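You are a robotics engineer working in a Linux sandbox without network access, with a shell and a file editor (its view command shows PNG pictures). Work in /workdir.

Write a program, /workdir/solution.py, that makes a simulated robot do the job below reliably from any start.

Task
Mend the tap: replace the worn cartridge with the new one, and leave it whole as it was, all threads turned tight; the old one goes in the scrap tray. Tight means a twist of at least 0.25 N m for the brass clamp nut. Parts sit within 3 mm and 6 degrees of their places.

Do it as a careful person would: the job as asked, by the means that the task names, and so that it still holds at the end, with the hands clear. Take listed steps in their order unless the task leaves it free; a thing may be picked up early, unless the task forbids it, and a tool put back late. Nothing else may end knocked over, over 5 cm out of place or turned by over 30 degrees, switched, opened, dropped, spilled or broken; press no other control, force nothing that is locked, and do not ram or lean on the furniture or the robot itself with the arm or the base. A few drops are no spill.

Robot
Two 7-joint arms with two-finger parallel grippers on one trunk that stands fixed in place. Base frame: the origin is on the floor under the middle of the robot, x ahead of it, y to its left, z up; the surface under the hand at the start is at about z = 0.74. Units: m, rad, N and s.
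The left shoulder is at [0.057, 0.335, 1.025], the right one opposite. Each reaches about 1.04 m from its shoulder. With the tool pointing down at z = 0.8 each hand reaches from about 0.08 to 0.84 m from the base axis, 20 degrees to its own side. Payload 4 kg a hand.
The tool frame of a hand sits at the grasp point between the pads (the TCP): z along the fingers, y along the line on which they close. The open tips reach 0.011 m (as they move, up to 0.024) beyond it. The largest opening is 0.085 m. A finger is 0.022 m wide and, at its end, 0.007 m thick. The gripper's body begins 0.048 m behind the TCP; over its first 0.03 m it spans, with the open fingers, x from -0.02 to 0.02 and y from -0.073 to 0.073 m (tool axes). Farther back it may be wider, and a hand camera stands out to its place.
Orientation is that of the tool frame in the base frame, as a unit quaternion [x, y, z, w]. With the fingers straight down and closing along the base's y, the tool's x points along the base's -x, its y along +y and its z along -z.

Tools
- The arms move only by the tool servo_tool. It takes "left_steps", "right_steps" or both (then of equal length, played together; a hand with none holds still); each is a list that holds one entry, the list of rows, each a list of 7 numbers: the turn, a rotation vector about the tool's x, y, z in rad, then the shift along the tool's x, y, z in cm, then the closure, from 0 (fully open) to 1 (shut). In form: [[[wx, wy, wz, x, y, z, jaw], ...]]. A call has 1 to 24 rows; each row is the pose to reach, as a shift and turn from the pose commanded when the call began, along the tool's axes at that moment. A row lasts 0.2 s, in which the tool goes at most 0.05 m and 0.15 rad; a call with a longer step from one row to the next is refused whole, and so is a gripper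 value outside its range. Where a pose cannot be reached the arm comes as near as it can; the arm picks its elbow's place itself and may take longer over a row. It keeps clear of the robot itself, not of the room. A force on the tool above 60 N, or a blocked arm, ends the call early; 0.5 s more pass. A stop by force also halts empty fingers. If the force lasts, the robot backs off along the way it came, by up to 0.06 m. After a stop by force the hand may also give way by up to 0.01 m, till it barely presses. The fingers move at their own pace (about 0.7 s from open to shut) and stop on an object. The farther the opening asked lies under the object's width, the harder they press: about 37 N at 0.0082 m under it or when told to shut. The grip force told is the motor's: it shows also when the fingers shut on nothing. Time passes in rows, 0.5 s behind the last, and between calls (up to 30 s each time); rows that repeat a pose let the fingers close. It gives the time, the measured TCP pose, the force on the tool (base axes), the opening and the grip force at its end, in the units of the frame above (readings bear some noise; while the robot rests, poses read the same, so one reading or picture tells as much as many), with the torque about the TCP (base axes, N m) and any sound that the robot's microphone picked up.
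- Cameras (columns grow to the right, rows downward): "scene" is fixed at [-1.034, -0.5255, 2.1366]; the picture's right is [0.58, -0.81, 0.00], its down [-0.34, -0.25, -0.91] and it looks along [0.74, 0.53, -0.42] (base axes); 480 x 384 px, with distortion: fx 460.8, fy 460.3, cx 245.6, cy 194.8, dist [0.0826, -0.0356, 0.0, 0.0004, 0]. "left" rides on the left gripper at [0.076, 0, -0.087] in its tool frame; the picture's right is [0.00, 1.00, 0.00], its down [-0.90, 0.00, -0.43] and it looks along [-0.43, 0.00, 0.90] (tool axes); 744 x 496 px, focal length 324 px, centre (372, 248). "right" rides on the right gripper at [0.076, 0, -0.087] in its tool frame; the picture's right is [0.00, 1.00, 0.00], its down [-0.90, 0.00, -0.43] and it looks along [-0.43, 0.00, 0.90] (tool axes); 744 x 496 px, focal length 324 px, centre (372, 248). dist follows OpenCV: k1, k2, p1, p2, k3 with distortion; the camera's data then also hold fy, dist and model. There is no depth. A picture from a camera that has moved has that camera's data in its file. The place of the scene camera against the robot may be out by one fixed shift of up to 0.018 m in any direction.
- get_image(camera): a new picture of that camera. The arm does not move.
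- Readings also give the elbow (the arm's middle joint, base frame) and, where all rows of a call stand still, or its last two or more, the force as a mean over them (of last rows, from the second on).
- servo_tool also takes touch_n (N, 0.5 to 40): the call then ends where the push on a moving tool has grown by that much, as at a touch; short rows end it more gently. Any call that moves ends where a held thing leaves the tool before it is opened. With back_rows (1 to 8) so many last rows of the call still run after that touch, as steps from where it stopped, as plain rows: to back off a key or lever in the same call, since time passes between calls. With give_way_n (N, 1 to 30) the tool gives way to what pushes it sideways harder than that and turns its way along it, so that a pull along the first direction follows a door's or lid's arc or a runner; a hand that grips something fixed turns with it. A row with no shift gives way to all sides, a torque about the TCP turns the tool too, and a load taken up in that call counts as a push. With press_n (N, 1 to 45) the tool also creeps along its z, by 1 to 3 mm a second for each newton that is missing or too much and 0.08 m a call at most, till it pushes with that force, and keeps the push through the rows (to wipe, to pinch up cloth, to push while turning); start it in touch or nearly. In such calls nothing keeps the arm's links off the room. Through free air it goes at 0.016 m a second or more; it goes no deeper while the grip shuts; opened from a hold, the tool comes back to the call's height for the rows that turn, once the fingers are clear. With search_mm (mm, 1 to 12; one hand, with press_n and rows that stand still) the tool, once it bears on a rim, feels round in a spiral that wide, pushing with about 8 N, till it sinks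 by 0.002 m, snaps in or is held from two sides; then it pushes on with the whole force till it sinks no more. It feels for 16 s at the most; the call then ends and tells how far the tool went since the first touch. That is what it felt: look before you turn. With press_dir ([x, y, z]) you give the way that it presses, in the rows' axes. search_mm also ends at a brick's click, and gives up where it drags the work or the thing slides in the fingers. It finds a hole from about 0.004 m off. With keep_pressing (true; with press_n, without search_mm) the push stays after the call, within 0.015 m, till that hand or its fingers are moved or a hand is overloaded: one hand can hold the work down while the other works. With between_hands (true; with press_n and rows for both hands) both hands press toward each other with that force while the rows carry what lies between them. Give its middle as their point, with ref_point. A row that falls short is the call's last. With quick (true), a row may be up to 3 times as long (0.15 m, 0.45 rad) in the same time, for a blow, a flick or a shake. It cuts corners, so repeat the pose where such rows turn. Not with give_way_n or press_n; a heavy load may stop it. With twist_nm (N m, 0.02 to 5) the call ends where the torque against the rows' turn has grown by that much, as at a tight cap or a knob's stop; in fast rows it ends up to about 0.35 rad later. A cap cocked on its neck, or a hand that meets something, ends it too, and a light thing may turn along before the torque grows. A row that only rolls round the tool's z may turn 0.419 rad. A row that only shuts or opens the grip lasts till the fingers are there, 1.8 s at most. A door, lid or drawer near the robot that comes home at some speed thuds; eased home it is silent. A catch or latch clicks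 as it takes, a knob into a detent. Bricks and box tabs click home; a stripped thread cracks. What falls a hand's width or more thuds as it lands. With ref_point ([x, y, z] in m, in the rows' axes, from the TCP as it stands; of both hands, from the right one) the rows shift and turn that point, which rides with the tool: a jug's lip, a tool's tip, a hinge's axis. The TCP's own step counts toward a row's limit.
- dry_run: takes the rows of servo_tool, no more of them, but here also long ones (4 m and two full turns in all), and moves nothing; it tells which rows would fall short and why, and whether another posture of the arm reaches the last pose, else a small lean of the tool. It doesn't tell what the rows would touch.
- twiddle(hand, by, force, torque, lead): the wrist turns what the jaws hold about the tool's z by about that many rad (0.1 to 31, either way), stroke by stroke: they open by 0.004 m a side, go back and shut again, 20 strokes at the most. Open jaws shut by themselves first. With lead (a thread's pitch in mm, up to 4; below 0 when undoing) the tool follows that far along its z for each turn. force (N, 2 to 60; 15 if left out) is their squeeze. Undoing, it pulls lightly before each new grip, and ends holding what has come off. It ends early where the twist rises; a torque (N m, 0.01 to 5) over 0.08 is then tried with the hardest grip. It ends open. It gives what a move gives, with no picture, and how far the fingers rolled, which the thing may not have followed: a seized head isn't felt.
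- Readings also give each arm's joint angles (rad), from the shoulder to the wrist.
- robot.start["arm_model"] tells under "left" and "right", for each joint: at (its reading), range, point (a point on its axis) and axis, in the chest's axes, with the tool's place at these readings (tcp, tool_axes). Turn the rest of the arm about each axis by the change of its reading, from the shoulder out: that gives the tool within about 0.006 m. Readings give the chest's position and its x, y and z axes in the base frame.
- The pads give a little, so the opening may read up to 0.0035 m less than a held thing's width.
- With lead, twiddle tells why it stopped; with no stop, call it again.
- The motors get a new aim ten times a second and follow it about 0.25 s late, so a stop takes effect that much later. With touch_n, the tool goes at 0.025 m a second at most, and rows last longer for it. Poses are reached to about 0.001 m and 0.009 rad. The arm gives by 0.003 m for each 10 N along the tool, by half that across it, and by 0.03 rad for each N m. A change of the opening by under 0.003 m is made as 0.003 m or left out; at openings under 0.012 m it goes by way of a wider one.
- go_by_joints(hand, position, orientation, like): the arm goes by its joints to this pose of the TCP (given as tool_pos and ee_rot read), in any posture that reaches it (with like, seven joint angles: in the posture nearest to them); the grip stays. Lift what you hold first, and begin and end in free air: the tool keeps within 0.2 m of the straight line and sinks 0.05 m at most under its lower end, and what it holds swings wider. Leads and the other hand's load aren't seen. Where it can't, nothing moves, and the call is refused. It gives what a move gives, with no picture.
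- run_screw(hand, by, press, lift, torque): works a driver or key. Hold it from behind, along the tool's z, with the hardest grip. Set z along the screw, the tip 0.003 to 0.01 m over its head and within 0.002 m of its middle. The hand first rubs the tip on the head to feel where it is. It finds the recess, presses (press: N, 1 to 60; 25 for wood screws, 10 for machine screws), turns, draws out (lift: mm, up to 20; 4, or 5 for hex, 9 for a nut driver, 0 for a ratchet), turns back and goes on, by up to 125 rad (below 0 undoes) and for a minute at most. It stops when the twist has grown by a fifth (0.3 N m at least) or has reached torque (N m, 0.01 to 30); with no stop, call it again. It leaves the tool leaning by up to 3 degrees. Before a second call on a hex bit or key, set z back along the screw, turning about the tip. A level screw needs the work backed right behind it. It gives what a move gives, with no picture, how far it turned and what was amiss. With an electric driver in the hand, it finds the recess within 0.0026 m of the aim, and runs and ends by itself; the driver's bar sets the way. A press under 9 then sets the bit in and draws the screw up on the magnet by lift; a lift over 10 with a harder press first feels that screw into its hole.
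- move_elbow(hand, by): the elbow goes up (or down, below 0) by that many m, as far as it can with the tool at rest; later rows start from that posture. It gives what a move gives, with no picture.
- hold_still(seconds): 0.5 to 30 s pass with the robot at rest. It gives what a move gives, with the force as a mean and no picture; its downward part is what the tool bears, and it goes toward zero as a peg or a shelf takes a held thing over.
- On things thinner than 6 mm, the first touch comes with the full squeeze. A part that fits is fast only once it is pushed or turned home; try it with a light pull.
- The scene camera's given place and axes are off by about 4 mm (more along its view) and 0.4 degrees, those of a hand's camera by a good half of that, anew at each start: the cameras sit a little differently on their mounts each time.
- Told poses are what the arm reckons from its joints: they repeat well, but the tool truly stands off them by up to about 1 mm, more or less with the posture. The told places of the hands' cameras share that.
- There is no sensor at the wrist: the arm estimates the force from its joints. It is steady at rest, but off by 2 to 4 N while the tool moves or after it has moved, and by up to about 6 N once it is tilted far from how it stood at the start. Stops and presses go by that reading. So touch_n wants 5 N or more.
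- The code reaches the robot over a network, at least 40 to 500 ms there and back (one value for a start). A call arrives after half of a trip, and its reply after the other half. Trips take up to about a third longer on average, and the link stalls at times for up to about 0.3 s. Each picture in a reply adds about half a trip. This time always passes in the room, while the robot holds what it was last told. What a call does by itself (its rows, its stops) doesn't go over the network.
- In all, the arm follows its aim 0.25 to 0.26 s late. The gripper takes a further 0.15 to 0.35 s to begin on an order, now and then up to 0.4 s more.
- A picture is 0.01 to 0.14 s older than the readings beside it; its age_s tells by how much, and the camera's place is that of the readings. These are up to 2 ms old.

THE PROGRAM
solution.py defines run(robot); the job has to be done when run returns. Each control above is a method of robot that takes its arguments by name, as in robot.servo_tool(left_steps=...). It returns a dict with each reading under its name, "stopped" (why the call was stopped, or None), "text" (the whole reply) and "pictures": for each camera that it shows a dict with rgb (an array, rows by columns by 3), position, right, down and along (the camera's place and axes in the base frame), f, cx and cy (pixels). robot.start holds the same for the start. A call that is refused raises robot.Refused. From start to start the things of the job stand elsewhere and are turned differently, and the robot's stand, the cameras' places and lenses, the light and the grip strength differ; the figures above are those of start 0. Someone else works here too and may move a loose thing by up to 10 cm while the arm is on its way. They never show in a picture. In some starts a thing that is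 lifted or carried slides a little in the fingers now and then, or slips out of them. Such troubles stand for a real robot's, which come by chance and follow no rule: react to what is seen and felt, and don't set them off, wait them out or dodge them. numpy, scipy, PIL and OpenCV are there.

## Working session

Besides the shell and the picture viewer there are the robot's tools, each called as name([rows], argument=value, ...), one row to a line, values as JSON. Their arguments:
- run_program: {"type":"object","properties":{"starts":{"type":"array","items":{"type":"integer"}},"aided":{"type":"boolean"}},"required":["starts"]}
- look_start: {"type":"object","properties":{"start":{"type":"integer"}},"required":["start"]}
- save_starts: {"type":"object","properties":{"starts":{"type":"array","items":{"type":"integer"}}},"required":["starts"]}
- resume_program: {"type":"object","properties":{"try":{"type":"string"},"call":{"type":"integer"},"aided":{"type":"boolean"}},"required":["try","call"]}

Start 0 reads:
clock: 0.0
left_tool_pos: [0.4041, 0.2193, 1.12]
left_ee_rot: [0.0, 1.0, 0.0, 0.0]
left_wrist_force: [0.0, 0.1, 0.0]
left_ft_torque: [-0.02, -0.01, 0.0]
left_width: 0.0853
left_grasp_force: 0.1
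left_joint angles: [-0.56, 0.257, -1.127, 1.477, 0.23, 1.553, 2.585]
left_elbow: [0.141, 0.391, 1.4329]
right_tool_pos: [0.4467, -0.1084, 1.0869]
right_ee_rot: [0.0, 1.0, 0.0, 0.0]
right_wrist_force: [0.0, 0.0, 0.0]
right_ft_torque: [0.0, 0.01, 0.0]
right_width: 0.0853
right_grasp_force: 0.2
right_joint angles: [0.216, 0.358, -0.452, 1.326, 0.154, 1.492, 2.485]
right_elbow: [0.2019, -0.3048, 1.4201]
chest position: [-0.0002, -0.0002, 1.0248]
chest axes: [[1.0, -0.0002, 0.0], [0.0002, 1.0, 0.0], [0.0, 0.0, 1.0]]
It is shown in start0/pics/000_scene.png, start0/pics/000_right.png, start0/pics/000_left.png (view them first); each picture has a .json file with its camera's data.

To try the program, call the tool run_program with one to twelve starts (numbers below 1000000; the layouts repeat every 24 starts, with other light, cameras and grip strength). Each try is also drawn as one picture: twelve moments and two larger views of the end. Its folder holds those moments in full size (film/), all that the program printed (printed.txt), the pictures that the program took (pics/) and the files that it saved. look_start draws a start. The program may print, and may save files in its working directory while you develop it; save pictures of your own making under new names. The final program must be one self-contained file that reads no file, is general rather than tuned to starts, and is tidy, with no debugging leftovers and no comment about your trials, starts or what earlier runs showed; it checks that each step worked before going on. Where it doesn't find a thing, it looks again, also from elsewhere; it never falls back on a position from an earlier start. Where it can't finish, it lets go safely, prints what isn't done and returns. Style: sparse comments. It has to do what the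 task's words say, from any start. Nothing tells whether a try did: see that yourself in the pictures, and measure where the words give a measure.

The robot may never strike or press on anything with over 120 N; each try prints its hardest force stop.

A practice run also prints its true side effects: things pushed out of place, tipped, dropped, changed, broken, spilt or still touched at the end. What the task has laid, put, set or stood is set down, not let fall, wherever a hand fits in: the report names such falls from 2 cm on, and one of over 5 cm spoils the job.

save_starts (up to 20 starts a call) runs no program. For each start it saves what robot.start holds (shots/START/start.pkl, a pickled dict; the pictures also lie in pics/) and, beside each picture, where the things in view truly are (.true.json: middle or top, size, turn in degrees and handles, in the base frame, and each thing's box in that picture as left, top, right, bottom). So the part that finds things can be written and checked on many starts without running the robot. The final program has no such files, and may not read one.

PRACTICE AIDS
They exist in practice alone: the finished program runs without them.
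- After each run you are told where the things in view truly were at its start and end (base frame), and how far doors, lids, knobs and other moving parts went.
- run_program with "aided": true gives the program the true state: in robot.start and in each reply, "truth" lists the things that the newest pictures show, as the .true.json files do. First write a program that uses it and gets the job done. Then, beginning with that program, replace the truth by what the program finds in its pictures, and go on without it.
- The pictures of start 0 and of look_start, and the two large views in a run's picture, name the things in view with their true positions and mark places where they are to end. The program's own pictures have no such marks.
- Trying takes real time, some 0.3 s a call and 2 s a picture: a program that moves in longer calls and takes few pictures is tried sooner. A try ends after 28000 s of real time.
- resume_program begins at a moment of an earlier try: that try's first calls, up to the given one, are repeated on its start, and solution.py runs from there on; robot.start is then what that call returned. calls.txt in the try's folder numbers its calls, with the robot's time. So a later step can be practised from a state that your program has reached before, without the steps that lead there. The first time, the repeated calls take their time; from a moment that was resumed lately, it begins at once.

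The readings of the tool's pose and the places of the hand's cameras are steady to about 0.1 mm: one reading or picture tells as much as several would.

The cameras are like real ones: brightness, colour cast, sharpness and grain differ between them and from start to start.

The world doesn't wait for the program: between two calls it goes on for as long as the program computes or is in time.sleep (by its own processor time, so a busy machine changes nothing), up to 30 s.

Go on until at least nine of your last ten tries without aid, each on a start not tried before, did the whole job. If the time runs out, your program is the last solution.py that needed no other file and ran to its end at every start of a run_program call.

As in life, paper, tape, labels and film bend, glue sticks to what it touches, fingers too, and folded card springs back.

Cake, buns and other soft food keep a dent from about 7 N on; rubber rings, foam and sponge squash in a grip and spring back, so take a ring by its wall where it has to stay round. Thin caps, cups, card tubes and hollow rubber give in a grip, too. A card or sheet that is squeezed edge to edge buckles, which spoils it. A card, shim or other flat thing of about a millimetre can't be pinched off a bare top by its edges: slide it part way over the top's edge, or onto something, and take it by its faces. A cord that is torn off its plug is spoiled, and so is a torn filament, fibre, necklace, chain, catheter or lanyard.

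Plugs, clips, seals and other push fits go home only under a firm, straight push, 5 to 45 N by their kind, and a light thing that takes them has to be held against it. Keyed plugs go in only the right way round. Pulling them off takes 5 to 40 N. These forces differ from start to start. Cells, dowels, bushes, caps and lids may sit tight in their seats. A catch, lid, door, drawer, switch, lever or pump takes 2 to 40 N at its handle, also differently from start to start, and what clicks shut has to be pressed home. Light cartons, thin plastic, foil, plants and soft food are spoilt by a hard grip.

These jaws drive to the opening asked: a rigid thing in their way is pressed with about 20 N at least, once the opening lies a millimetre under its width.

```bash
cd /workdir; ls -laR . | head -50; cat start0/pics/*.json; nproc; free -g
```

```text
.:
total 16
drwxr-xr-x  4 agent agent 4096 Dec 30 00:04 .
drwxr-xr-x 22 root  root  4096 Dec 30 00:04 ..
drwxr-xr-x  2 agent agent 4096 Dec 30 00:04 pics
drwxr-xr-x  3 agent agent 4096 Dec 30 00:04 start0

./pics:
total 8
drwxr-xr-x 2 agent agent 4096 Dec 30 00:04 .
drwxr-xr-x 4 agent agent 4096 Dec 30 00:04 ..

./start0:
total 12
drwxr-xr-x 3 agent agent 4096 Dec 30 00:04 .
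drwxr-xr-x 4 agent agent 4096 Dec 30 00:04 ..
drwxr-xr-x 2 agent agent 4096 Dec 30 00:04 pics

./start0/pics:
total 1172
drwxr-xr-x 2 agent agent   4096 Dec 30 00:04 .
drwxr-xr-x 3 agent agent   4096 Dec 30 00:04 ..
-rw-r--r-- 1 agent agent    195 Jan  1  1970 000_left.json
-rw-r--r-- 1 agent agent 413677 Jan  1  1970 000_left.png
-rw-r--r-- 1 agent agent    196 Jan  1  1970 000_right.json
-rw-r--r-- 1 agent agent 468065 Jan  1  1970 000_right.png
-rw-r--r-- 1 agent agent    274 Jan  1  1970 000_scene.json
-rw-r--r-- 1 agent agent 292742 Jan  1  1970 000_scene.png
{"position": [0.3292, 0.2196, 1.2059], "right": [0.0003, 1.0, 0.0004], "down": [0.9023, -0.0004, 0.4309], "along": [0.4309, 0.0003, -0.9023], "f": 324.4, "cx": 372.0, "cy": 248.0, "age_s": 0.018}{"position": [0.3705, -0.1088, 1.1748], "right": [0.0005, 1.0, 0.0007], "down": [0.9026, -0.0008, 0.4303], "along": [0.4303, 0.0004, -0.9026], "f": 324.4, "cx": 372.0, "cy": 248.0, "age_s": 0.035}{"position": [-1.034, -0.5255, 2.1366], "right": [0.5834, -0.8122, 0.0], "down": [-0.3447, -0.2476, -0.9055], "along": [0.7354, 0.5283, -0.4244], "f": 460.8, "cx": 245.6, "cy": 194.8, "fy": 460.3, "dist": [0.0826, -0.0356, 0.0, 0.0004, 0], "model": "radial", "age_s": 0.101}2
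               total        used        free      shared  buff/cache   available
Mem:               3           0           3           0           0           3
Swap:              0           0           0
```

View /workdir/start0/pics/000_scene.png

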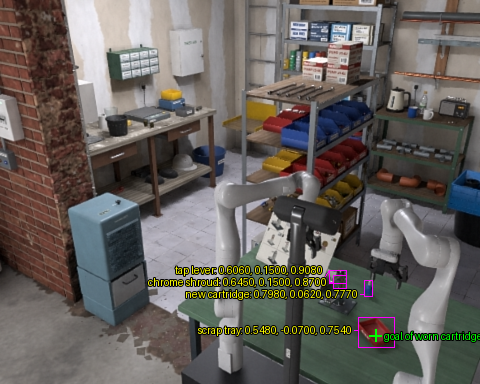

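View /workdir/start0/pics/000_right.png

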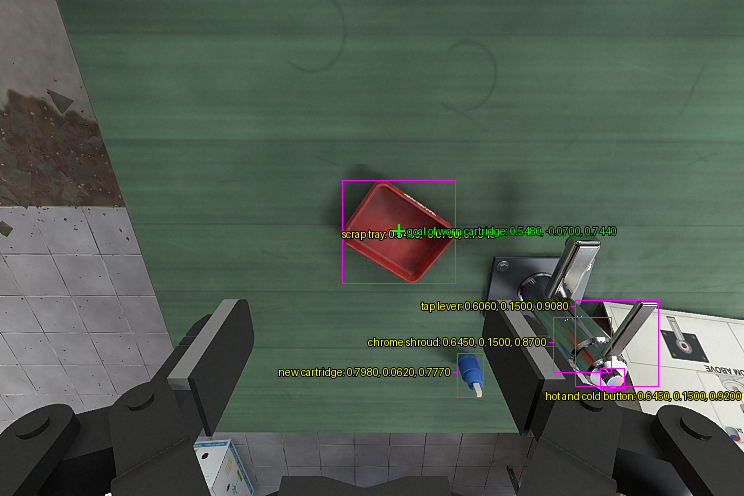

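View /workdir/start0/pics/000_left.png

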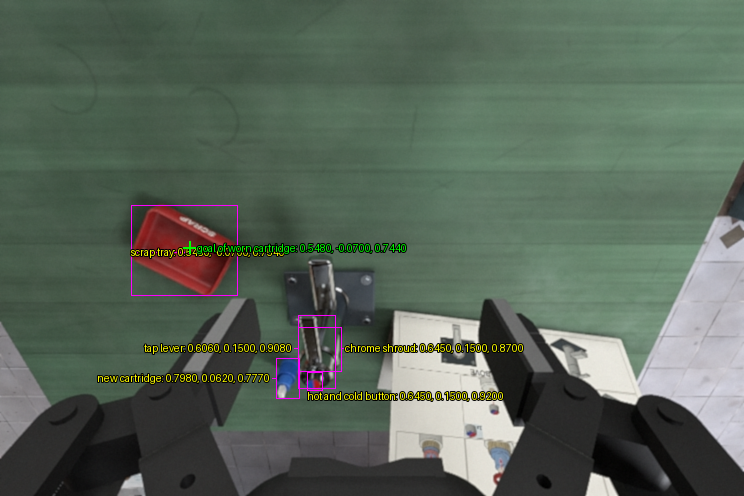

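save_starts(starts=[0,1,2,3,4,5,6,7,8,9,10,11,12,13,14,15,16,17,18,19])

```text
shots/0: start.pkl, pics/000_scene.true.json, pics/000_right.true.json, pics/000_left.true.json
shots/1: start.pkl, pics/000_scene.true.json, pics/000_right.true.json, pics/000_left.true.json
shots/2: start.pkl, pics/000_scene.true.json, pics/000_right.true.json, pics/000_left.true.json
shots/3: start.pkl, pics/000_scene.true.json, pics/000_right.true.json, pics/000_left.true.json
shots/4: start.pkl, pics/000_scene.true.json, pics/000_right.true.json, pics/000_left.true.json
shots/5: start.pkl, pics/000_scene.true.json, pics/000_right.true.json, pics/000_left.true.json
shots/6: start.pkl, pics/000_scene.true.json, pics/000_right.true.json, pics/000_left.true.json
shots/7: start.pkl, pics/000_scene.true.json, pics/000_right.true.json, pics/000_left.true.json
shots/8: start.pkl, pics/000_scene.true.json, pics/000_right.true.json, pics/000_left.true.json
shots/9: start.pkl, pics/000_scene.true.json, pics/000_right.true.json, pics/000_left.true.json
shots/10: start.pkl, pics/000_scene.true.json, pics/000_right.true.json, pics/000_left.true.json
shots/11: start.pkl, pics/000_scene.true.json, pics/000_right.true.json, pics/000_left.true.json
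shots/12: start.pkl, pics/000_scene.true.json, pics/000_right.true.json, pics/000_left.true.json
shots/13: start.pkl, pics/000_scene.true.json, pics/000_right.true.json, pics/000_left.true.json
shots/14: start.pkl, pics/000_scene.true.json, pics/000_right.true.json, pics/000_left.true.json
shots/15: start.pkl, pics/000_scene.true.json, pics/000_right.true.json, pics/000_left.true.json
shots/16: start.pkl, pics/000_scene.true.json, pics/000_right.true.json, pics/000_left.true.json
shots/17: start.pkl, pics/000_scene.true.json, pics/000_right.true.json, pics/000_left.true.json
shots/18: start.pkl, pics/000_scene.true.json, pics/000_right.true.json, pics/000_left.true.json
shots/19: start.pkl, pics/000_scene.true.json, pics/000_right.true.json, pics/000_left.true.json
```

```bash
cd /workdir; ls -R shots | head -30; cat shots/0/pics/*.true.json; python3 -c "
import pickle
d=pickle.load(open('shots/0/start.pkl','rb'))
for k,v in d.items():
    if k!='pictures': print(k,':',v)
for k,v in d['pictures'].items(): print(k,{a:b for a,b in v.items() if a!='rgb'})
"; python3 -V; pip list 2>/dev/null
```

```text
shots:
0
1
10
11
12
13
14
15
16
17
18
19
2
3
4
5
6
7
8
9

shots/0:
pics
start.pkl

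shots/0/pics:
000_left.json
000_left.png
000_left.true.json
{"time_s": 0.0, "things": [{"name": "new cartridge", "centre": [0.798, 0.062, 0.777], "size": [0.035, 0.035, 0.073], "yaw": 96.0, "tilt": 0, "foot_top_z": [0.74, 0.813], "box": [276, 358, 299, 398]}, {"name": "chrome shroud", "centre": [0.645, 0.15, 0.87], "size": [0.054, 0.054, 0.04], "yaw": -90.0, "tilt": 0, "foot_top_z": [0.85, 0.89], "box": [298, 327, 341, 371]}, {"name": "tap lever", "centre": [0.606, 0.15, 0.908], "size": [0.044, 0.123, 0.035], "yaw": -90.0, "tilt": 0, "foot_top_z": [0.89, 0.926], "box": [298, 315, 335, 388]}, {"name": "hot and cold button", "centre": [0.645, 0.15, 0.92], "size": [0.018, 0.018, 0.011], "yaw": -90.0, "tilt": 0, "foot_top_z": [0.914, 0.925], "box": [307, 372, 322, 390]}, {"name": "scrap tray", "top": [0.548, -0.07, 0.744], "size": [0.124, 0.094], "yaw": -124.0}, {"name": "scrap tray", "centre": [0.548, -0.07, 0.754], "size": [0.13, 0.1, 0.028], "yaw": -124.0, "tilt": 0, "foot_top_z": [0.74, 0.768], "box": [131, 205, 237, 295]}]}{"time_s": 0.0, "things": [{"name": "new cartridge", "centre": [0.798, 0.062, 0.777], "size": [0.035, 0.035, 0.073], "yaw": 96.0, "tilt": 0, "foot_top_z": [0.74, 0.813], "box": [457, 353, 483, 397]}, {"name": "chrome shroud", "centre": [0.645, 0.15, 0.87], "size": [0.054, 0.054, 0.04], "yaw": -90.0, "tilt": 0, "foot_top_z": [0.85, 0.89], "box": [553, 317, 611, 372]}, {"name": "tap lever", "centre": [0.606, 0.15, 0.908], "size": [0.044, 0.123, 0.035], "yaw": -90.0, "tilt": 0, "foot_top_z": [0.89, 0.926], "box": [575, 300, 658, 386]}, {"name": "hot and cold button", "centre": [0.645, 0.15, 0.92], "size": [0.018, 0.018, 0.011], "yaw": -90.0, "tilt": 0, "foot_top_z": [0.914, 0.925], "box": [600, 368, 624, 388]}, {"name": "scrap tray", "top": [0.548, -0.07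, 0.744], "size": [0.124, 0.094], "yaw": -124.0}, {"name": "scrap tray", "centre": [0.548, -0.07, 0.754], "size": [0.13, 0.1, 0.028], "yaw": -124.0, "tilt": 0, "foot_top_z": [0.74, 0.768], "box": [342, 180, 455, 283]}]}{"time_s": 0.0, "things": [{"name": "new cartridge", "centre": [0.798, 0.062, 0.777], "size": [0.035, 0.035, 0.073], "yaw": 96.0, "tilt": 0, "foot_top_z": [0.74, 0.813], "box": [364, 280, 372, 296]}, {"name": "chrome shroud", "centre": [0.645, 0.15, 0.87], "size": [0.054, 0.054, 0.04], "yaw": -90.0, "tilt": 0, "foot_top_z": [0.85, 0.89], "box": [333, 275, 346, 288]}, {"name": "tap lever", "centre": [0.606, 0.15, 0.908], "size": [0.044, 0.123, 0.035], "yaw": -90.0, "tilt": 0, "foot_top_z": [0.89, 0.926], "box": [329, 270, 346, 283]}, {"name": "hot and cold button", "centre": [0.645, 0.15, 0.92], "size": [0.018, 0.018, 0.011], "yaw": -90.0, "tilt": 0, "foot_top_z": [0.914, 0.925]}, {"name": "scrap tray", "top": [0.548, -0.07, 0.744], "size": [0.124, 0.094], "yaw": -124.0}, {"name": "scrap tray", "centre": [0.548, -0.07, 0.754], "size": [0.13, 0.1, 0.028], "yaw": -124.0, "tilt": 0, "foot_top_z": [0.74, 0.768], "box": [358, 317, 394, 347]}]}stopped : None
text : clock: 0.0
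left_tool_pos: [0.4041, 0.2193, 1.12]
left_ee_rot: [0.0, 1.0, 0.0, 0.0]
left_wrist_force: [0.0, 0.1, 0.0]
left_ft_torque: [-0.02, -0.01, 0.0]
left_width: 0.0853
left_grasp_force: 0.1
left_joint angles: [-0.56, 0.257, -1.127, 1.477, 0.23, 1.553, 2.585]
left_elbow: [0.141, 0.391, 1.4329]
right_tool_pos: [0.4467, -0.1084, 1.0869]
right_ee_rot: [0.0, 1.0, 0.0, 0.0]
right_wrist_force: [0.0, 0.0, 0.0]
right_ft_torque: [0.0, 0.01, 0.0]
right_width: 0.0853
right_grasp_force: 0.2
right_joint angles: [0.216, 0.358, -0.452, 1.326, 0.154, 1.492, 2.485]
right_elbow: [0.2019, -0.3048, 1.4201]
chest position: [-0.0002, -0.0002, 1.0248]
chest axes: [[1.0, -0.0002, 0.0], [0.0002, 1.0, 0.0], [0.0, 0.0, 1.0]]
clock : 0.0
left_tool_pos : [0.4041, 0.2193, 1.12]
left_ee_rot : [0.0, 1.0, 0.0, 0.0]
left_wrist_force : [0.0, 0.1, 0.0]
left_ft_torque : [-0.02, -0.01, 0.0]
left_width : 0.0853
left_grasp_force : 0.1
left_joint angles : [-0.56, 0.257, -1.127, 1.477, 0.23, 1.553, 2.585]
left_elbow : [0.141, 0.391, 1.4329]
right_tool_pos : [0.4467, -0.1084, 1.0869]
right_ee_rot : [0.0, 1.0, 0.0, 0.0]
right_wrist_force : [0.0, 0.0, 0.0]
right_ft_torque : [0.0, 0.01, 0.0]
right_width : 0.0853
right_grasp_force : 0.2
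right_joint angles : [0.216, 0.358, -0.452, 1.326, 0.154, 1.492, 2.485]
right_elbow : [0.2019, -0.3048, 1.4201]
chest position : [-0.0002, -0.0002, 1.0248]
chest axes : [[1.0, -0.0002, 0.0], [0.0002, 1.0, 0.0], [0.0, 0.0, 1.0]]
arm_model : {'left': {'at': [-0.5606, 0.25569, -1.12678, 1.4762, 0.23021, 1.55352, 2.58466], 'range': [[-3.05433, 3.05433], [-2.19911, 2.19911], [-3.05433, 3.05433], [0.03491, 2.53073], [-3.05433, 3.05433], [-2.04204, 2.04204], [-3.05433, 3.05433]], 'point': [[0.06, 0.33, -0.1284], [0.0571, 0.3346, 0.0], [0.0988, 0.3682, 0.2035], [0.1406, 0.3913, 0.4085], [0.3143, 0.2758, 0.4065], [0.4041, 0.2196, 0.4047], [0.404, 0.2194, 0.2373]], 'axis': [[0.0, 0.0, -1.0], [-0.5317, 0.8469, 0.0], [0.2142, 0.1345, 0.9675], [0.5115, 0.8283, -0.2284], [0.8486, -0.5287, -0.0167], [0.5288, 0.8488, -0.0002], [0.0003, -0.0005, -1.0]], 'slides': [False, False, False, False, False, False, False], 'tcp': [0.4041, 0.2193, 0.0952], 'tool_axes': [[-1.0, 0.0002, -0.0004], [0.0002, 1.0, -0.0005], [0.0003, -0.0005, -1.0]]}, 'right': {'at': [0.21677, 0.35709, -0.45239, 1.32645, 0.15359, 1.49226, 2.48517], 'range': [[-3.05433, 3.05433], [-2.19911, 2.19911], [-3.05433, 3.05433], [0.03491, 2.53073], [-3.05433, 3.05433], [-2.04204, 2.04204], [-3.05433, 3.05433]], 'point': [[0.06, -0.33, -0.1284], [0.0612, -0.3352, 0.0], [0.1344, -0.3257, 0.1971], [0.2024, -0.3048, 0.3952], [0.3633, -0.173, 0.3798], [0.4468, -0.1084, 0.3715], [0.4467, -0.1082, 0.204]], 'axis': [[0.0, 0.0, 1.0], [-0.2151, 0.9766, 0.0], [-0.3414, -0.0752, -0.9369], [-0.5934, 0.7903, 0.1528], [-0.7899, -0.6083, 0.0785], [-0.6101, 0.7923, 0.0002], [0.0001, -0.0002, 1.0]], 'slides': [False, False, False, False, False, False, False], 'tcp': [0.4467, -0.1082, 0.062], 'tool_axes': [[-1.0, 0.0002, 0.0001], [0.0002, 1.0, 0.0002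], [-0.0001, 0.0002, -1.0]]}}
scene {'position': array([-1.034 , -0.5255,  2.1366]), 'right': array([ 0.5834, -0.8122,  0.    ]), 'down': array([-0.3447, -0.2476, -0.9055]), 'along': array([ 0.7354,  0.5283, -0.4244]), 'f': 460.8, 'cx': 245.6, 'cy': 194.8, 'fy': 460.3, 'dist': array([ 0.0826, -0.0356,  0.    ,  0.0004,  0.    ]), 'model': 'radial', 'age_s': 0.101}
right {'position': array([ 0.3705, -0.1088,  1.1748]), 'right': array([5.e-04, 1.e+00, 7.e-04]), 'down': array([ 9.026e-01, -8.000e-04,  4.303e-01]), 'along': array([ 4.303e-01,  4.000e-04, -9.026e-01]), 'f': 324.4, 'cx': 372.0, 'cy': 248.0, 'age_s': 0.035}
left {'position': array([0.3292, 0.2196, 1.2059]), 'right': array([3.e-04, 1.e+00, 4.e-04]), 'down': array([ 9.023e-01, -4.000e-04,  4.309e-01]), 'along': array([ 4.309e-01,  3.000e-04, -9.023e-01]), 'f': 324.4, 'cx': 372.0, 'cy': 248.0, 'age_s': 0.018}
Python 3.13.15
```

save_starts(starts=[20,21,22,23,24,25,26,27])

```text
shots/20: start.pkl, pics/000_scene.true.json, pics/000_right.true.json, pics/000_left.true.json
shots/21: start.pkl, pics/000_scene.true.json, pics/000_right.true.json, pics/000_left.true.json
shots/22: start.pkl, pics/000_scene.true.json, pics/000_right.true.json, pics/000_left.true.json
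shots/23: start.pkl, pics/000_scene.true.json, pics/000_right.true.json, pics/000_left.true.json
shots/24: start.pkl, pics/000_scene.true.json, pics/000_right.true.json, pics/000_left.true.json
shots/25: start.pkl, pics/000_scene.true.json, pics/000_right.true.json, pics/000_left.true.json
shots/26: start.pkl, pics/000_scene.true.json, pics/000_right.true.json, pics/000_left.true.json
shots/27: start.pkl, pics/000_scene.true.json, pics/000_right.true.json, pics/000_left.true.json
```

```bash
cd /workdir; python3 -c "
import pickle,json,glob
for s in range(28):
    d=pickle.load(open(f'shots/{s}/start.pkl','rb'))
    T={}
    for f in glob.glob(f'shots/{s}/pics/*.true.json'):
        for t in json.load(open(f))['things']:
            if 'centre' in t: T[t['name']]=t
    print(s,d['left_tool_pos'],d['right_tool_pos'],d['chest position'], d['pictures']['left']['f'],d['pictures']['right']['f'])
    for k,t in sorted(T.items()): print('    ',k,t['centre'],t['size'],t['yaw'],t['tilt'],t['foot_top_z'])
"
```

```text
0 [0.4041, 0.2193, 1.12] [0.4467, -0.1084, 1.0869] [-0.0002, -0.0002, 1.0248] 324.4 324.4
     chrome shroud [0.645, 0.15, 0.87] [0.054, 0.054, 0.04] -90.0 0 [0.85, 0.89]
     hot and cold button [0.645, 0.15, 0.92] [0.018, 0.018, 0.011] -90.0 0 [0.914, 0.925]
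     new cartridge [0.798, 0.062, 0.777] [0.035, 0.035, 0.073] 96.0 0 [0.74, 0.813]
     scrap tray [0.548, -0.07, 0.754] [0.13, 0.1, 0.028] -124.0 0 [0.74, 0.768]
     tap lever [0.606, 0.15, 0.908] [0.044, 0.123, 0.035] -90.0 0 [0.89, 0.926]
1 [0.4387, 0.3211, 1.1148] [0.3736, -0.0457, 1.1076] [0.0001, -0.0, 1.0248] 324.4 324.4
     chrome shroud [0.645, 0.2, 0.87] [0.054, 0.054, 0.04] -90.0 0 [0.85, 0.89]
     hot and cold button [0.645, 0.2, 0.92] [0.018, 0.018, 0.011] -90.0 0 [0.914, 0.925]
     new cartridge [0.434, 0.189, 0.777] [0.035, 0.035, 0.073] 77.0 0 [0.74, 0.813]
     scrap tray [0.518, -0.04, 0.754] [0.13, 0.1, 0.028] -171.0 0 [0.74, 0.768]
     tap lever [0.606, 0.2, 0.908] [0.044, 0.123, 0.035] -90.0 0 [0.89, 0.926]
2 [0.439, 0.1373, 1.1379] [0.4095, -0.2099, 1.1143] [0.0, -0.0001, 1.0248] 324.4 324.4
     chrome shroud [0.555, -0.1, 0.87] [0.054, 0.054, 0.04] 90.0 0 [0.85, 0.89]
     hot and cold button [0.555, -0.1, 0.92] [0.018, 0.018, 0.011] 90.0 0 [0.914, 0.925]
     new cartridge [0.48, -0.125, 0.777] [0.035, 0.035, 0.073] 8.0 0 [0.74, 0.813]
     scrap tray [0.49, 0.088, 0.754] [0.13, 0.1, 0.028] 122.0 0 [0.74, 0.768]
     tap leaflet [0.334, -0.265, 0.873] [0.42, 0.193, 0.265] 91.0 0 [0.74, 1.005]
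     tap lever [0.594, -0.1, 0.908] [0.044, 0.123, 0.035] 90.0 0 [0.89, 0.926]
3 [0.3945, 0.2372, 1.1732] [0.4453, -0.1142, 1.0621] [0.0, -0.0, 1.025] 324.4 324.4
     chrome shroud [0.695, 0.15, 0.87] [0.054, 0.054, 0.04] -90.0 0 [0.85, 0.89]
     hot and cold button [0.695, 0.15, 0.92] [0.018, 0.018, 0.011] -90.0 0 [0.914, 0.925]
     new cartridge [0.608, 0.054, 0.777] [0.035, 0.035, 0.073] -75.0 0 [0.74, 0.813]
     scrap tray [0.494, 0.024, 0.754] [0.13, 0.1, 0.028] 114.0 0 [0.74, 0.768]
     tap lever [0.656, 0.15, 0.908] [0.044, 0.123, 0.035] -90.0 0 [0.89, 0.926]
4 [0.4235, 0.1779, 1.1406] [0.4166, -0.1945, 1.1261] [0.0, 0.0, 1.0246] 324.4 324.4
     chrome shroud [0.645, 0.1, 0.87] [0.054, 0.054, 0.04] -90.0 0 [0.85, 0.89]
     hot and cold button [0.645, 0.1, 0.92] [0.018, 0.018, 0.011] -90.0 0 [0.914, 0.925]
     new cartridge [0.55, -0.072, 0.777] [0.035, 0.035, 0.073] 67.0 0 [0.74, 0.813]
     tap lever [0.606, 0.1, 0.908] [0.044, 0.123, 0.035] -90.0 0 [0.89, 0.926]
5 [0.4503, 0.3041, 1.1045] [0.3711, -0.0607, 1.1575] [-0.0, 0.0, 1.025] 324.4 324.4
     chrome shroud [0.645, 0.2, 0.87] [0.054, 0.054, 0.04] -90.0 0 [0.85, 0.89]
     hot and cold button [0.645, 0.2, 0.92] [0.018, 0.018, 0.011] -90.0 0 [0.914, 0.925]
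     new cartridge [0.615, 0.031, 0.777] [0.035, 0.035, 0.073] 174.0 0 [0.74, 0.813]
     tap lever [0.606, 0.2, 0.908] [0.044, 0.123, 0.035] -90.0 0 [0.89, 0.926]
6 [0.3698, 0.2725, 1.182] [0.3758, 0.0071, 1.1357] [0.0001, 0.0002, 1.0249] 324.4 324.4
     chrome shroud [0.645, 0.25, 0.87] [0.054, 0.054, 0.04] -90.0 0 [0.85, 0.89]
     hot and cold button [0.645, 0.25, 0.92] [0.018, 0.018, 0.011] -90.0 0 [0.914, 0.925]
     new cartridge [0.78, 0.204, 0.777] [0.035, 0.035, 0.073] 133.0 0 [0.74, 0.813]
     scrap tray [0.528, 0.077, 0.754] [0.13, 0.1, 0.028] 116.0 0 [0.74, 0.768]
     tap lever [0.606, 0.25, 0.908] [0.044, 0.123, 0.035] -90.0 0 [0.89, 0.926]
7 [0.3813, 0.2568, 1.1363] [0.4493, -0.0973, 1.1217] [-0.0, 0.0, 1.0248] 324.4 324.4
     chrome shroud [0.695, 0.25, 0.87] [0.054, 0.054, 0.04] -90.0 0 [0.85, 0.89]
     hot and cold button [0.695, 0.25, 0.92] [0.018, 0.018, 0.011] -90.0 0 [0.914, 0.925]
     new cartridge [0.6, 0.126, 0.777] [0.035, 0.035, 0.073] -129.0 0 [0.74, 0.813]
     tap lever [0.656, 0.25, 0.908] [0.044, 0.123, 0.035] -90.0 0 [0.89, 0.926]
8 [0.4126, 0.2035, 1.1285] [0.4197, -0.1869, 1.1433] [-0.0001, -0.0001, 1.0248] 324.4 324.4
     chrome shroud [0.695, 0.1, 0.87] [0.054, 0.054, 0.04] -90.0 0 [0.85, 0.89]
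     hot and cold button [0.695, 0.1, 0.92] [0.018, 0.018, 0.011] -90.0 0 [0.914, 0.925]
     new cartridge [0.724, -0.058, 0.777] [0.035, 0.035, 0.073] 179.0 0 [0.74, 0.813]
     tap lever [0.656, 0.1, 0.908] [0.044, 0.123, 0.035] -90.0 0 [0.89, 0.926]
9 [0.4729, 0.2679, 1.0921] [0.3709, -0.0606, 1.1606] [0.0001, 0.0001, 1.0248] 324.4 324.4
     chrome shroud [0.645, 0.15, 0.87] [0.054, 0.054, 0.04] -90.0 0 [0.85, 0.89]
     hot and cold button [0.645, 0.15, 0.92] [0.018, 0.018, 0.011] -90.0 0 [0.914, 0.925]
     new cartridge [0.632, 0.002, 0.777] [0.035, 0.035, 0.073] -37.0 0 [0.74, 0.813]
     tap lever [0.606, 0.15, 0.908] [0.044, 0.123, 0.035] -90.0 0 [0.89, 0.926]
10 [0.4403, 0.1324, 1.1374] [0.4336, -0.151, 1.1206] [-0.0001, -0.0, 1.0248] 324.4 324.4
     chrome shroud [0.645, 0.05, 0.87] [0.054, 0.054, 0.04] -90.0 0 [0.85, 0.89]
     hot and cold button [0.645, 0.05, 0.92] [0.018, 0.018, 0.011] -90.0 0 [0.914, 0.925]
     new cartridge [0.582, -0.196, 0.777] [0.035, 0.035, 0.073] -72.0 0 [0.74, 0.813]
     tap lever [0.606, 0.05, 0.908] [0.044, 0.123, 0.035] -90.0 0 [0.89, 0.926]
11 [0.4452, 0.1155, 1.1185] [0.4065, -0.2161, 1.1057] [0.0001, 0.0001, 1.0248] 324.4 324.4
     chrome shroud [0.555, -0.1, 0.87] [0.054, 0.054, 0.04] 90.0 0 [0.85, 0.89]
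     hot and cold button [0.555, -0.1, 0.92] [0.018, 0.018, 0.011] 90.0 0 [0.914, 0.925]
     new cartridge [0.457, -0.135, 0.777] [0.035, 0.035, 0.073] -127.0 0 [0.74, 0.813]
     scrap tray [0.65, 0.119, 0.754] [0.13, 0.1, 0.028] 43.0 0 [0.74, 0.768]
     tap leaflet [0.411, -0.428, 0.873] [0.42, 0.193, 0.265] 74.0 0 [0.74, 1.005]
     tap lever [0.594, -0.1, 0.908] [0.044, 0.123, 0.035] 90.0 0 [0.89, 0.926]
12 [0.4308, 0.3316, 1.0984] [0.3632, -0.0993, 1.1487] [0.0002, -0.0001, 1.0248] 324.4 324.4
     chrome shroud [0.695, 0.15, 0.87] [0.054, 0.054, 0.04] -90.0 0 [0.85, 0.89]
     hot and cold button [0.695, 0.15, 0.92] [0.018, 0.018, 0.011] -90.0 0 [0.914, 0.925]
     new cartridge [0.521, 0.185, 0.777] [0.035, 0.035, 0.073] 129.0 0 [0.74, 0.813]
     tap lever [0.656, 0.15, 0.908] [0.044, 0.123, 0.035] -90.0 0 [0.89, 0.926]
13 [0.4473, 0.1052, 1.1121] [0.4082, -0.211, 1.0986] [0.0, 0.0002, 1.0249] 324.4 324.4
     chrome shroud [0.555, -0.1, 0.87] [0.054, 0.054, 0.04] 90.0 0 [0.85, 0.89]
     hot and cold button [0.555, -0.1, 0.92] [0.018, 0.018, 0.011] 90.0 0 [0.914, 0.925]
     new cartridge [0.461, -0.069, 0.777] [0.035, 0.035, 0.073] 91.0 0 [0.74, 0.813]
     scrap tray [0.511, 0.11, 0.754] [0.13, 0.1, 0.028] -49.0 0 [0.74, 0.768]
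     tap leaflet [0.325, -0.278, 0.873] [0.42, 0.193, 0.265] 90.0 0 [0.74, 1.005]
     tap lever [0.594, -0.1, 0.908] [0.044, 0.123, 0.035] 90.0 0 [0.89, 0.926]
14 [0.4134, 0.2015, 1.127] [0.3521, -0.1346, 1.1651] [-0.0001, -0.0001, 1.0246] 324.4 324.4
     chrome shroud [0.695, 0.1, 0.87] [0.054, 0.054, 0.04] -90.0 0 [0.85, 0.89]
     hot and cold button [0.695, 0.1, 0.92] [0.018, 0.018, 0.011] -90.0 0 [0.914, 0.925]
     new cartridge [0.559, -0.057, 0.777] [0.035, 0.035, 0.073] 154.0 0 [0.74, 0.813]
     tap lever [0.656, 0.1, 0.908] [0.044, 0.123, 0.035] -90.0 0 [0.89, 0.926]
15 [0.3695, 0.2741, 1.1297] [0.4432, -0.1226, 1.0937] [0.0, 0.0001, 1.0247] 324.4 324.4
     chrome shroud [0.695, 0.15, 0.87] [0.054, 0.054, 0.04] -90.0 0 [0.85, 0.89]
     hot and cold button [0.695, 0.15, 0.92] [0.018, 0.018, 0.011] -90.0 0 [0.914, 0.925]
     new cartridge [0.82, 0.099, 0.777] [0.035, 0.035, 0.073] -131.0 0 [0.74, 0.813]
     scrap tray [0.615, -0.067, 0.754] [0.13, 0.1, 0.028] -66.0 0 [0.74, 0.768]
     tap lever [0.656, 0.15, 0.908] [0.044, 0.123, 0.035] -90.0 0 [0.89, 0.926]
16 [0.4095, 0.2081, 1.1378] [0.4316, -0.1585, 1.1057] [0.0002, -0.0001, 1.0247] 324.4 324.4
     chrome shroud [0.645, 0.1, 0.87] [0.054, 0.054, 0.04] -90.0 0 [0.85, 0.89]
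     hot and cold button [0.645, 0.1, 0.92] [0.018, 0.018, 0.011] -90.0 0 [0.914, 0.925]
     new cartridge [0.513, -0.051, 0.777] [0.035, 0.035, 0.073] 92.0 0 [0.74, 0.813]
     scrap tray [0.552, -0.263, 0.754] [0.13, 0.1, 0.028] -67.0 0 [0.74, 0.768]
     tap lever [0.606, 0.1, 0.908] [0.044, 0.123, 0.035] -90.0 0 [0.89, 0.926]
17 [0.4349, 0.3258, 1.0957] [0.3672, -0.0824, 1.1403] [-0.0001, 0.0, 1.0249] 324.4 324.4
     chrome shroud [0.645, 0.15, 0.87] [0.054, 0.054, 0.04] -90.0 0 [0.85, 0.89]
     new cartridge [0.525, 0.115, 0.777] [0.035, 0.035, 0.073] -153.0 0 [0.74, 0.813]
     scrap tray [0.577, -0.105, 0.754] [0.13, 0.1, 0.028] -12.0 0 [0.74, 0.768]
     tap lever [0.606, 0.15, 0.908] [0.044, 0.123, 0.035] -90.0 0 [0.89, 0.926]
18 [0.4175, 0.1935, 1.127] [0.4273, -0.1699, 1.0851] [-0.0, 0.0001, 1.0246] 324.4 324.4
     chrome shroud [0.645, 0.15, 0.87] [0.054, 0.054, 0.04] -90.0 0 [0.85, 0.89]
     hot and cold button [0.645, 0.15, 0.92] [0.018, 0.018, 0.011] -90.0 0 [0.914, 0.925]
     new cartridge [0.736, -0.114, 0.777] [0.035, 0.035, 0.073] -95.0 0 [0.74, 0.813]
     scrap tray [0.525, -0.037, 0.754] [0.13, 0.1, 0.028] 93.0 0 [0.74, 0.768]
     tap lever [0.606, 0.15, 0.908] [0.044, 0.123, 0.035] -90.0 0 [0.89, 0.926]
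19 [0.4279, 0.167, 1.1222] [0.4177, -0.1926, 1.1568] [0.0001, -0.0002, 1.0249] 324.4 324.4
     chrome shroud [0.555, -0.1, 0.87] [0.054, 0.054, 0.04] 90.0 0 [0.85, 0.89]
     hot and cold button [0.555, -0.1, 0.92] [0.018, 0.018, 0.011] 90.0 0 [0.914, 0.925]
     new cartridge [0.438, -0.058, 0.777] [0.035, 0.035, 0.073] -110.0 0 [0.74, 0.813]
     scrap tray [0.647, 0.061, 0.754] [0.13, 0.1, 0.028] 90.0 0 [0.74, 0.768]
     tap leaflet [0.349, -0.319, 0.873] [0.42, 0.193, 0.265] 97.0 0 [0.74, 1.005]
     tap lever [0.594, -0.1, 0.908] [0.044, 0.123, 0.035] 90.0 0 [0.89, 0.926]
20 [0.4255, 0.3391, 1.1093] [0.3766, -0.0076, 1.0621] [0.0, -0.0, 1.0248] 324.4 324.4
     chrome shroud [0.645, 0.25, 0.87] [0.054, 0.054, 0.04] -90.0 0 [0.85, 0.89]
     hot and cold button [0.645, 0.25, 0.92] [0.018, 0.018, 0.011] -90.0 0 [0.914, 0.925]
     new cartridge [0.757, 0.209, 0.777] [0.035, 0.035, 0.073] 3.0 0 [0.74, 0.813]
     scrap tray [0.593, 0.038, 0.754] [0.13, 0.1, 0.028] -65.0 0 [0.74, 0.768]
     tap lever [0.606, 0.25, 0.908] [0.044, 0.123, 0.035] -90.0 0 [0.89, 0.926]
21 [0.3949, 0.2354, 1.1532] [0.4401, -0.1338, 1.127] [-0.0001, -0.0, 1.0247] 324.4 324.4
     chrome shroud [0.645, 0.1, 0.87] [0.054, 0.054, 0.04] -90.0 0 [0.85, 0.89]
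     hot and cold button [0.645, 0.1, 0.92] [0.018, 0.018, 0.011] -90.0 0 [0.914, 0.925]
     new cartridge [0.568, 0.17, 0.777] [0.035, 0.035, 0.073] 177.0 0 [0.74, 0.813]
     scrap tray [0.541, -0.092, 0.754] [0.13, 0.1, 0.028] 174.0 0 [0.74, 0.768]
     tap lever [0.606, 0.1, 0.908] [0.044, 0.123, 0.035] -90.0 0 [0.89, 0.926]
22 [0.4684, 0.2749, 1.0903] [0.3691, -0.0729, 1.1445] [-0.0001, 0.0, 1.0247] 324.4 324.4
     chrome shroud [0.645, 0.2, 0.87] [0.054, 0.054, 0.04] -90.0 0 [0.85, 0.89]
     hot and cold button [0.645, 0.2, 0.92] [0.018, 0.018, 0.011] -90.0 0 [0.914, 0.925]
     new cartridge [0.665, 0.046, 0.777] [0.035, 0.035, 0.073] 78.0 0 [0.74, 0.813]
     tap lever [0.606, 0.2, 0.908] [0.044, 0.123, 0.035] -90.0 0 [0.89, 0.926]
23 [0.4277, 0.1675, 1.0867] [0.4158, -0.1969, 1.1451] [0.0, 0.0001, 1.0248] 324.4 324.4
     chrome shroud [0.645, 0.05, 0.87] [0.054, 0.054, 0.04] -90.0 0 [0.85, 0.89]
     hot and cold button [0.645, 0.05, 0.92] [0.018, 0.018, 0.011] -90.0 0 [0.914, 0.925]
     new cartridge [0.584, -0.112, 0.777] [0.035, 0.035, 0.073] -146.0 0 [0.74, 0.813]
     tap lever [0.606, 0.05, 0.908] [0.044, 0.123, 0.035] -90.0 0 [0.89, 0.926]
24 [0.3902, 0.2441, 1.1611] [0.3677, -0.08, 1.1352] [-0.0001, -0.0, 1.0246] 324.4 324.4
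     chrome shroud [0.645, 0.15, 0.87] [0.054, 0.054, 0.04] -90.0 0 [0.85, 0.89]
     hot and cold button [0.645, 0.15, 0.92] [0.018, 0.018, 0.011] -90.0 0 [0.914, 0.925]
     new cartridge [0.798, 0.062, 0.777] [0.035, 0.035, 0.073] 96.0 0 [0.74, 0.813]
     scrap tray [0.548, -0.07, 0.754] [0.13, 0.1, 0.028] -124.0 0 [0.74, 0.768]
     tap lever [0.606, 0.15, 0.908] [0.044, 0.123, 0.035] -90.0 0 [0.89, 0.926]
25 [0.3676, 0.2763, 1.1616] [0.3739, -0.0425, 1.1172] [-0.0001, -0.0001, 1.0247] 324.4 324.4
     chrome shroud [0.645, 0.2, 0.87] [0.054, 0.054, 0.04] -90.0 0 [0.85, 0.89]
     hot and cold button [0.645, 0.2, 0.92] [0.018, 0.018, 0.011] -90.0 0 [0.914, 0.925]
     new cartridge [0.434, 0.189, 0.777] [0.035, 0.035, 0.073] 77.0 0 [0.74, 0.813]
     scrap tray [0.518, -0.04, 0.754] [0.13, 0.1, 0.028] -171.0 0 [0.74, 0.768]
     tap lever [0.606, 0.2, 0.908] [0.044, 0.123, 0.035] -90.0 0 [0.89, 0.926]
26 [0.3618, 0.1033, 1.1855] [0.4063, -0.2155, 1.1447] [-0.0001, 0.0, 1.0248] 324.4 324.4
     chrome shroud [0.555, -0.1, 0.87] [0.054, 0.054, 0.04] 90.0 0 [0.85, 0.89]
     hot and cold button [0.555, -0.1, 0.92] [0.018, 0.018, 0.011] 90.0 0 [0.914, 0.925]
     new cartridge [0.48, -0.125, 0.777] [0.035, 0.035, 0.073] 8.0 0 [0.74, 0.813]
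     tap leaflet [0.334, -0.265, 0.873] [0.42, 0.193, 0.265] 91.0 0 [0.74, 1.005]
     tap lever [0.594, -0.1, 0.908] [0.044, 0.123, 0.035] 90.0 0 [0.89, 0.926]
27 [0.4012, 0.2242, 1.1669] [0.3683, -0.0778, 1.167] [0.0001, -0.0, 1.0249] 324.4 324.4
     chrome shroud [0.695, 0.15, 0.87] [0.054, 0.054, 0.04] -90.0 0 [0.85, 0.89]
     hot and cold button [0.695, 0.15, 0.92] [0.018, 0.018, 0.011] -90.0 0 [0.914, 0.925]
     new cartridge [0.608, 0.054, 0.777] [0.035, 0.035, 0.073] -75.0 0 [0.74, 0.813]
     scrap tray [0.494, 0.024, 0.754] [0.13, 0.1, 0.028] 114.0 0 [0.74, 0.768]
     tap lever [0.656, 0.15, 0.908] [0.044, 0.123, 0.035] -90.0 0 [0.89, 0.926]
```

```bash
cd /workdir; mkdir -p v; python3 -c "
import pickle,numpy as np,cv2
def im(s,c): return cv2.cvtColor(pickle.load(open(f'shots/{s}/start.pkl','rb'))['pictures'][c]['rgb'],cv2.COLOR_RGB2BGR)
for g in range(3):
    rows=[]
    for r in range(4):
        row=[]
        for s in (g*8+r*2,g*8+r*2+1):
            for c in ('right','left'):
                i=cv2.resize(im(s,c),(496,330),interpolation=cv2.INTER_AREA); cv2.putText(i,f'{s} {c}',(5,20),0,.7,(0,255,255),2); row.append(i)
        rows.append(np.hstack(row))
    cv2.imwrite(f'v/sheet{g}.png',np.vstack(rows))
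rows=[]
for r in range(4):
    row=[]
    for s in range(r*6,r*6+6):
        i=im(s,'scene'); i=cv2.resize(i,(320,256),interpolation=cv2.INTER_AREA);cv2.putText(i,f'{s}',(5,20),0,.7,(0,255,255),2); row.append(i)
    rows.append(np.hstack(row))
cv2.imwrite('v/scene.png',np.vstack(rows))
"
```

```text
(no output)
```

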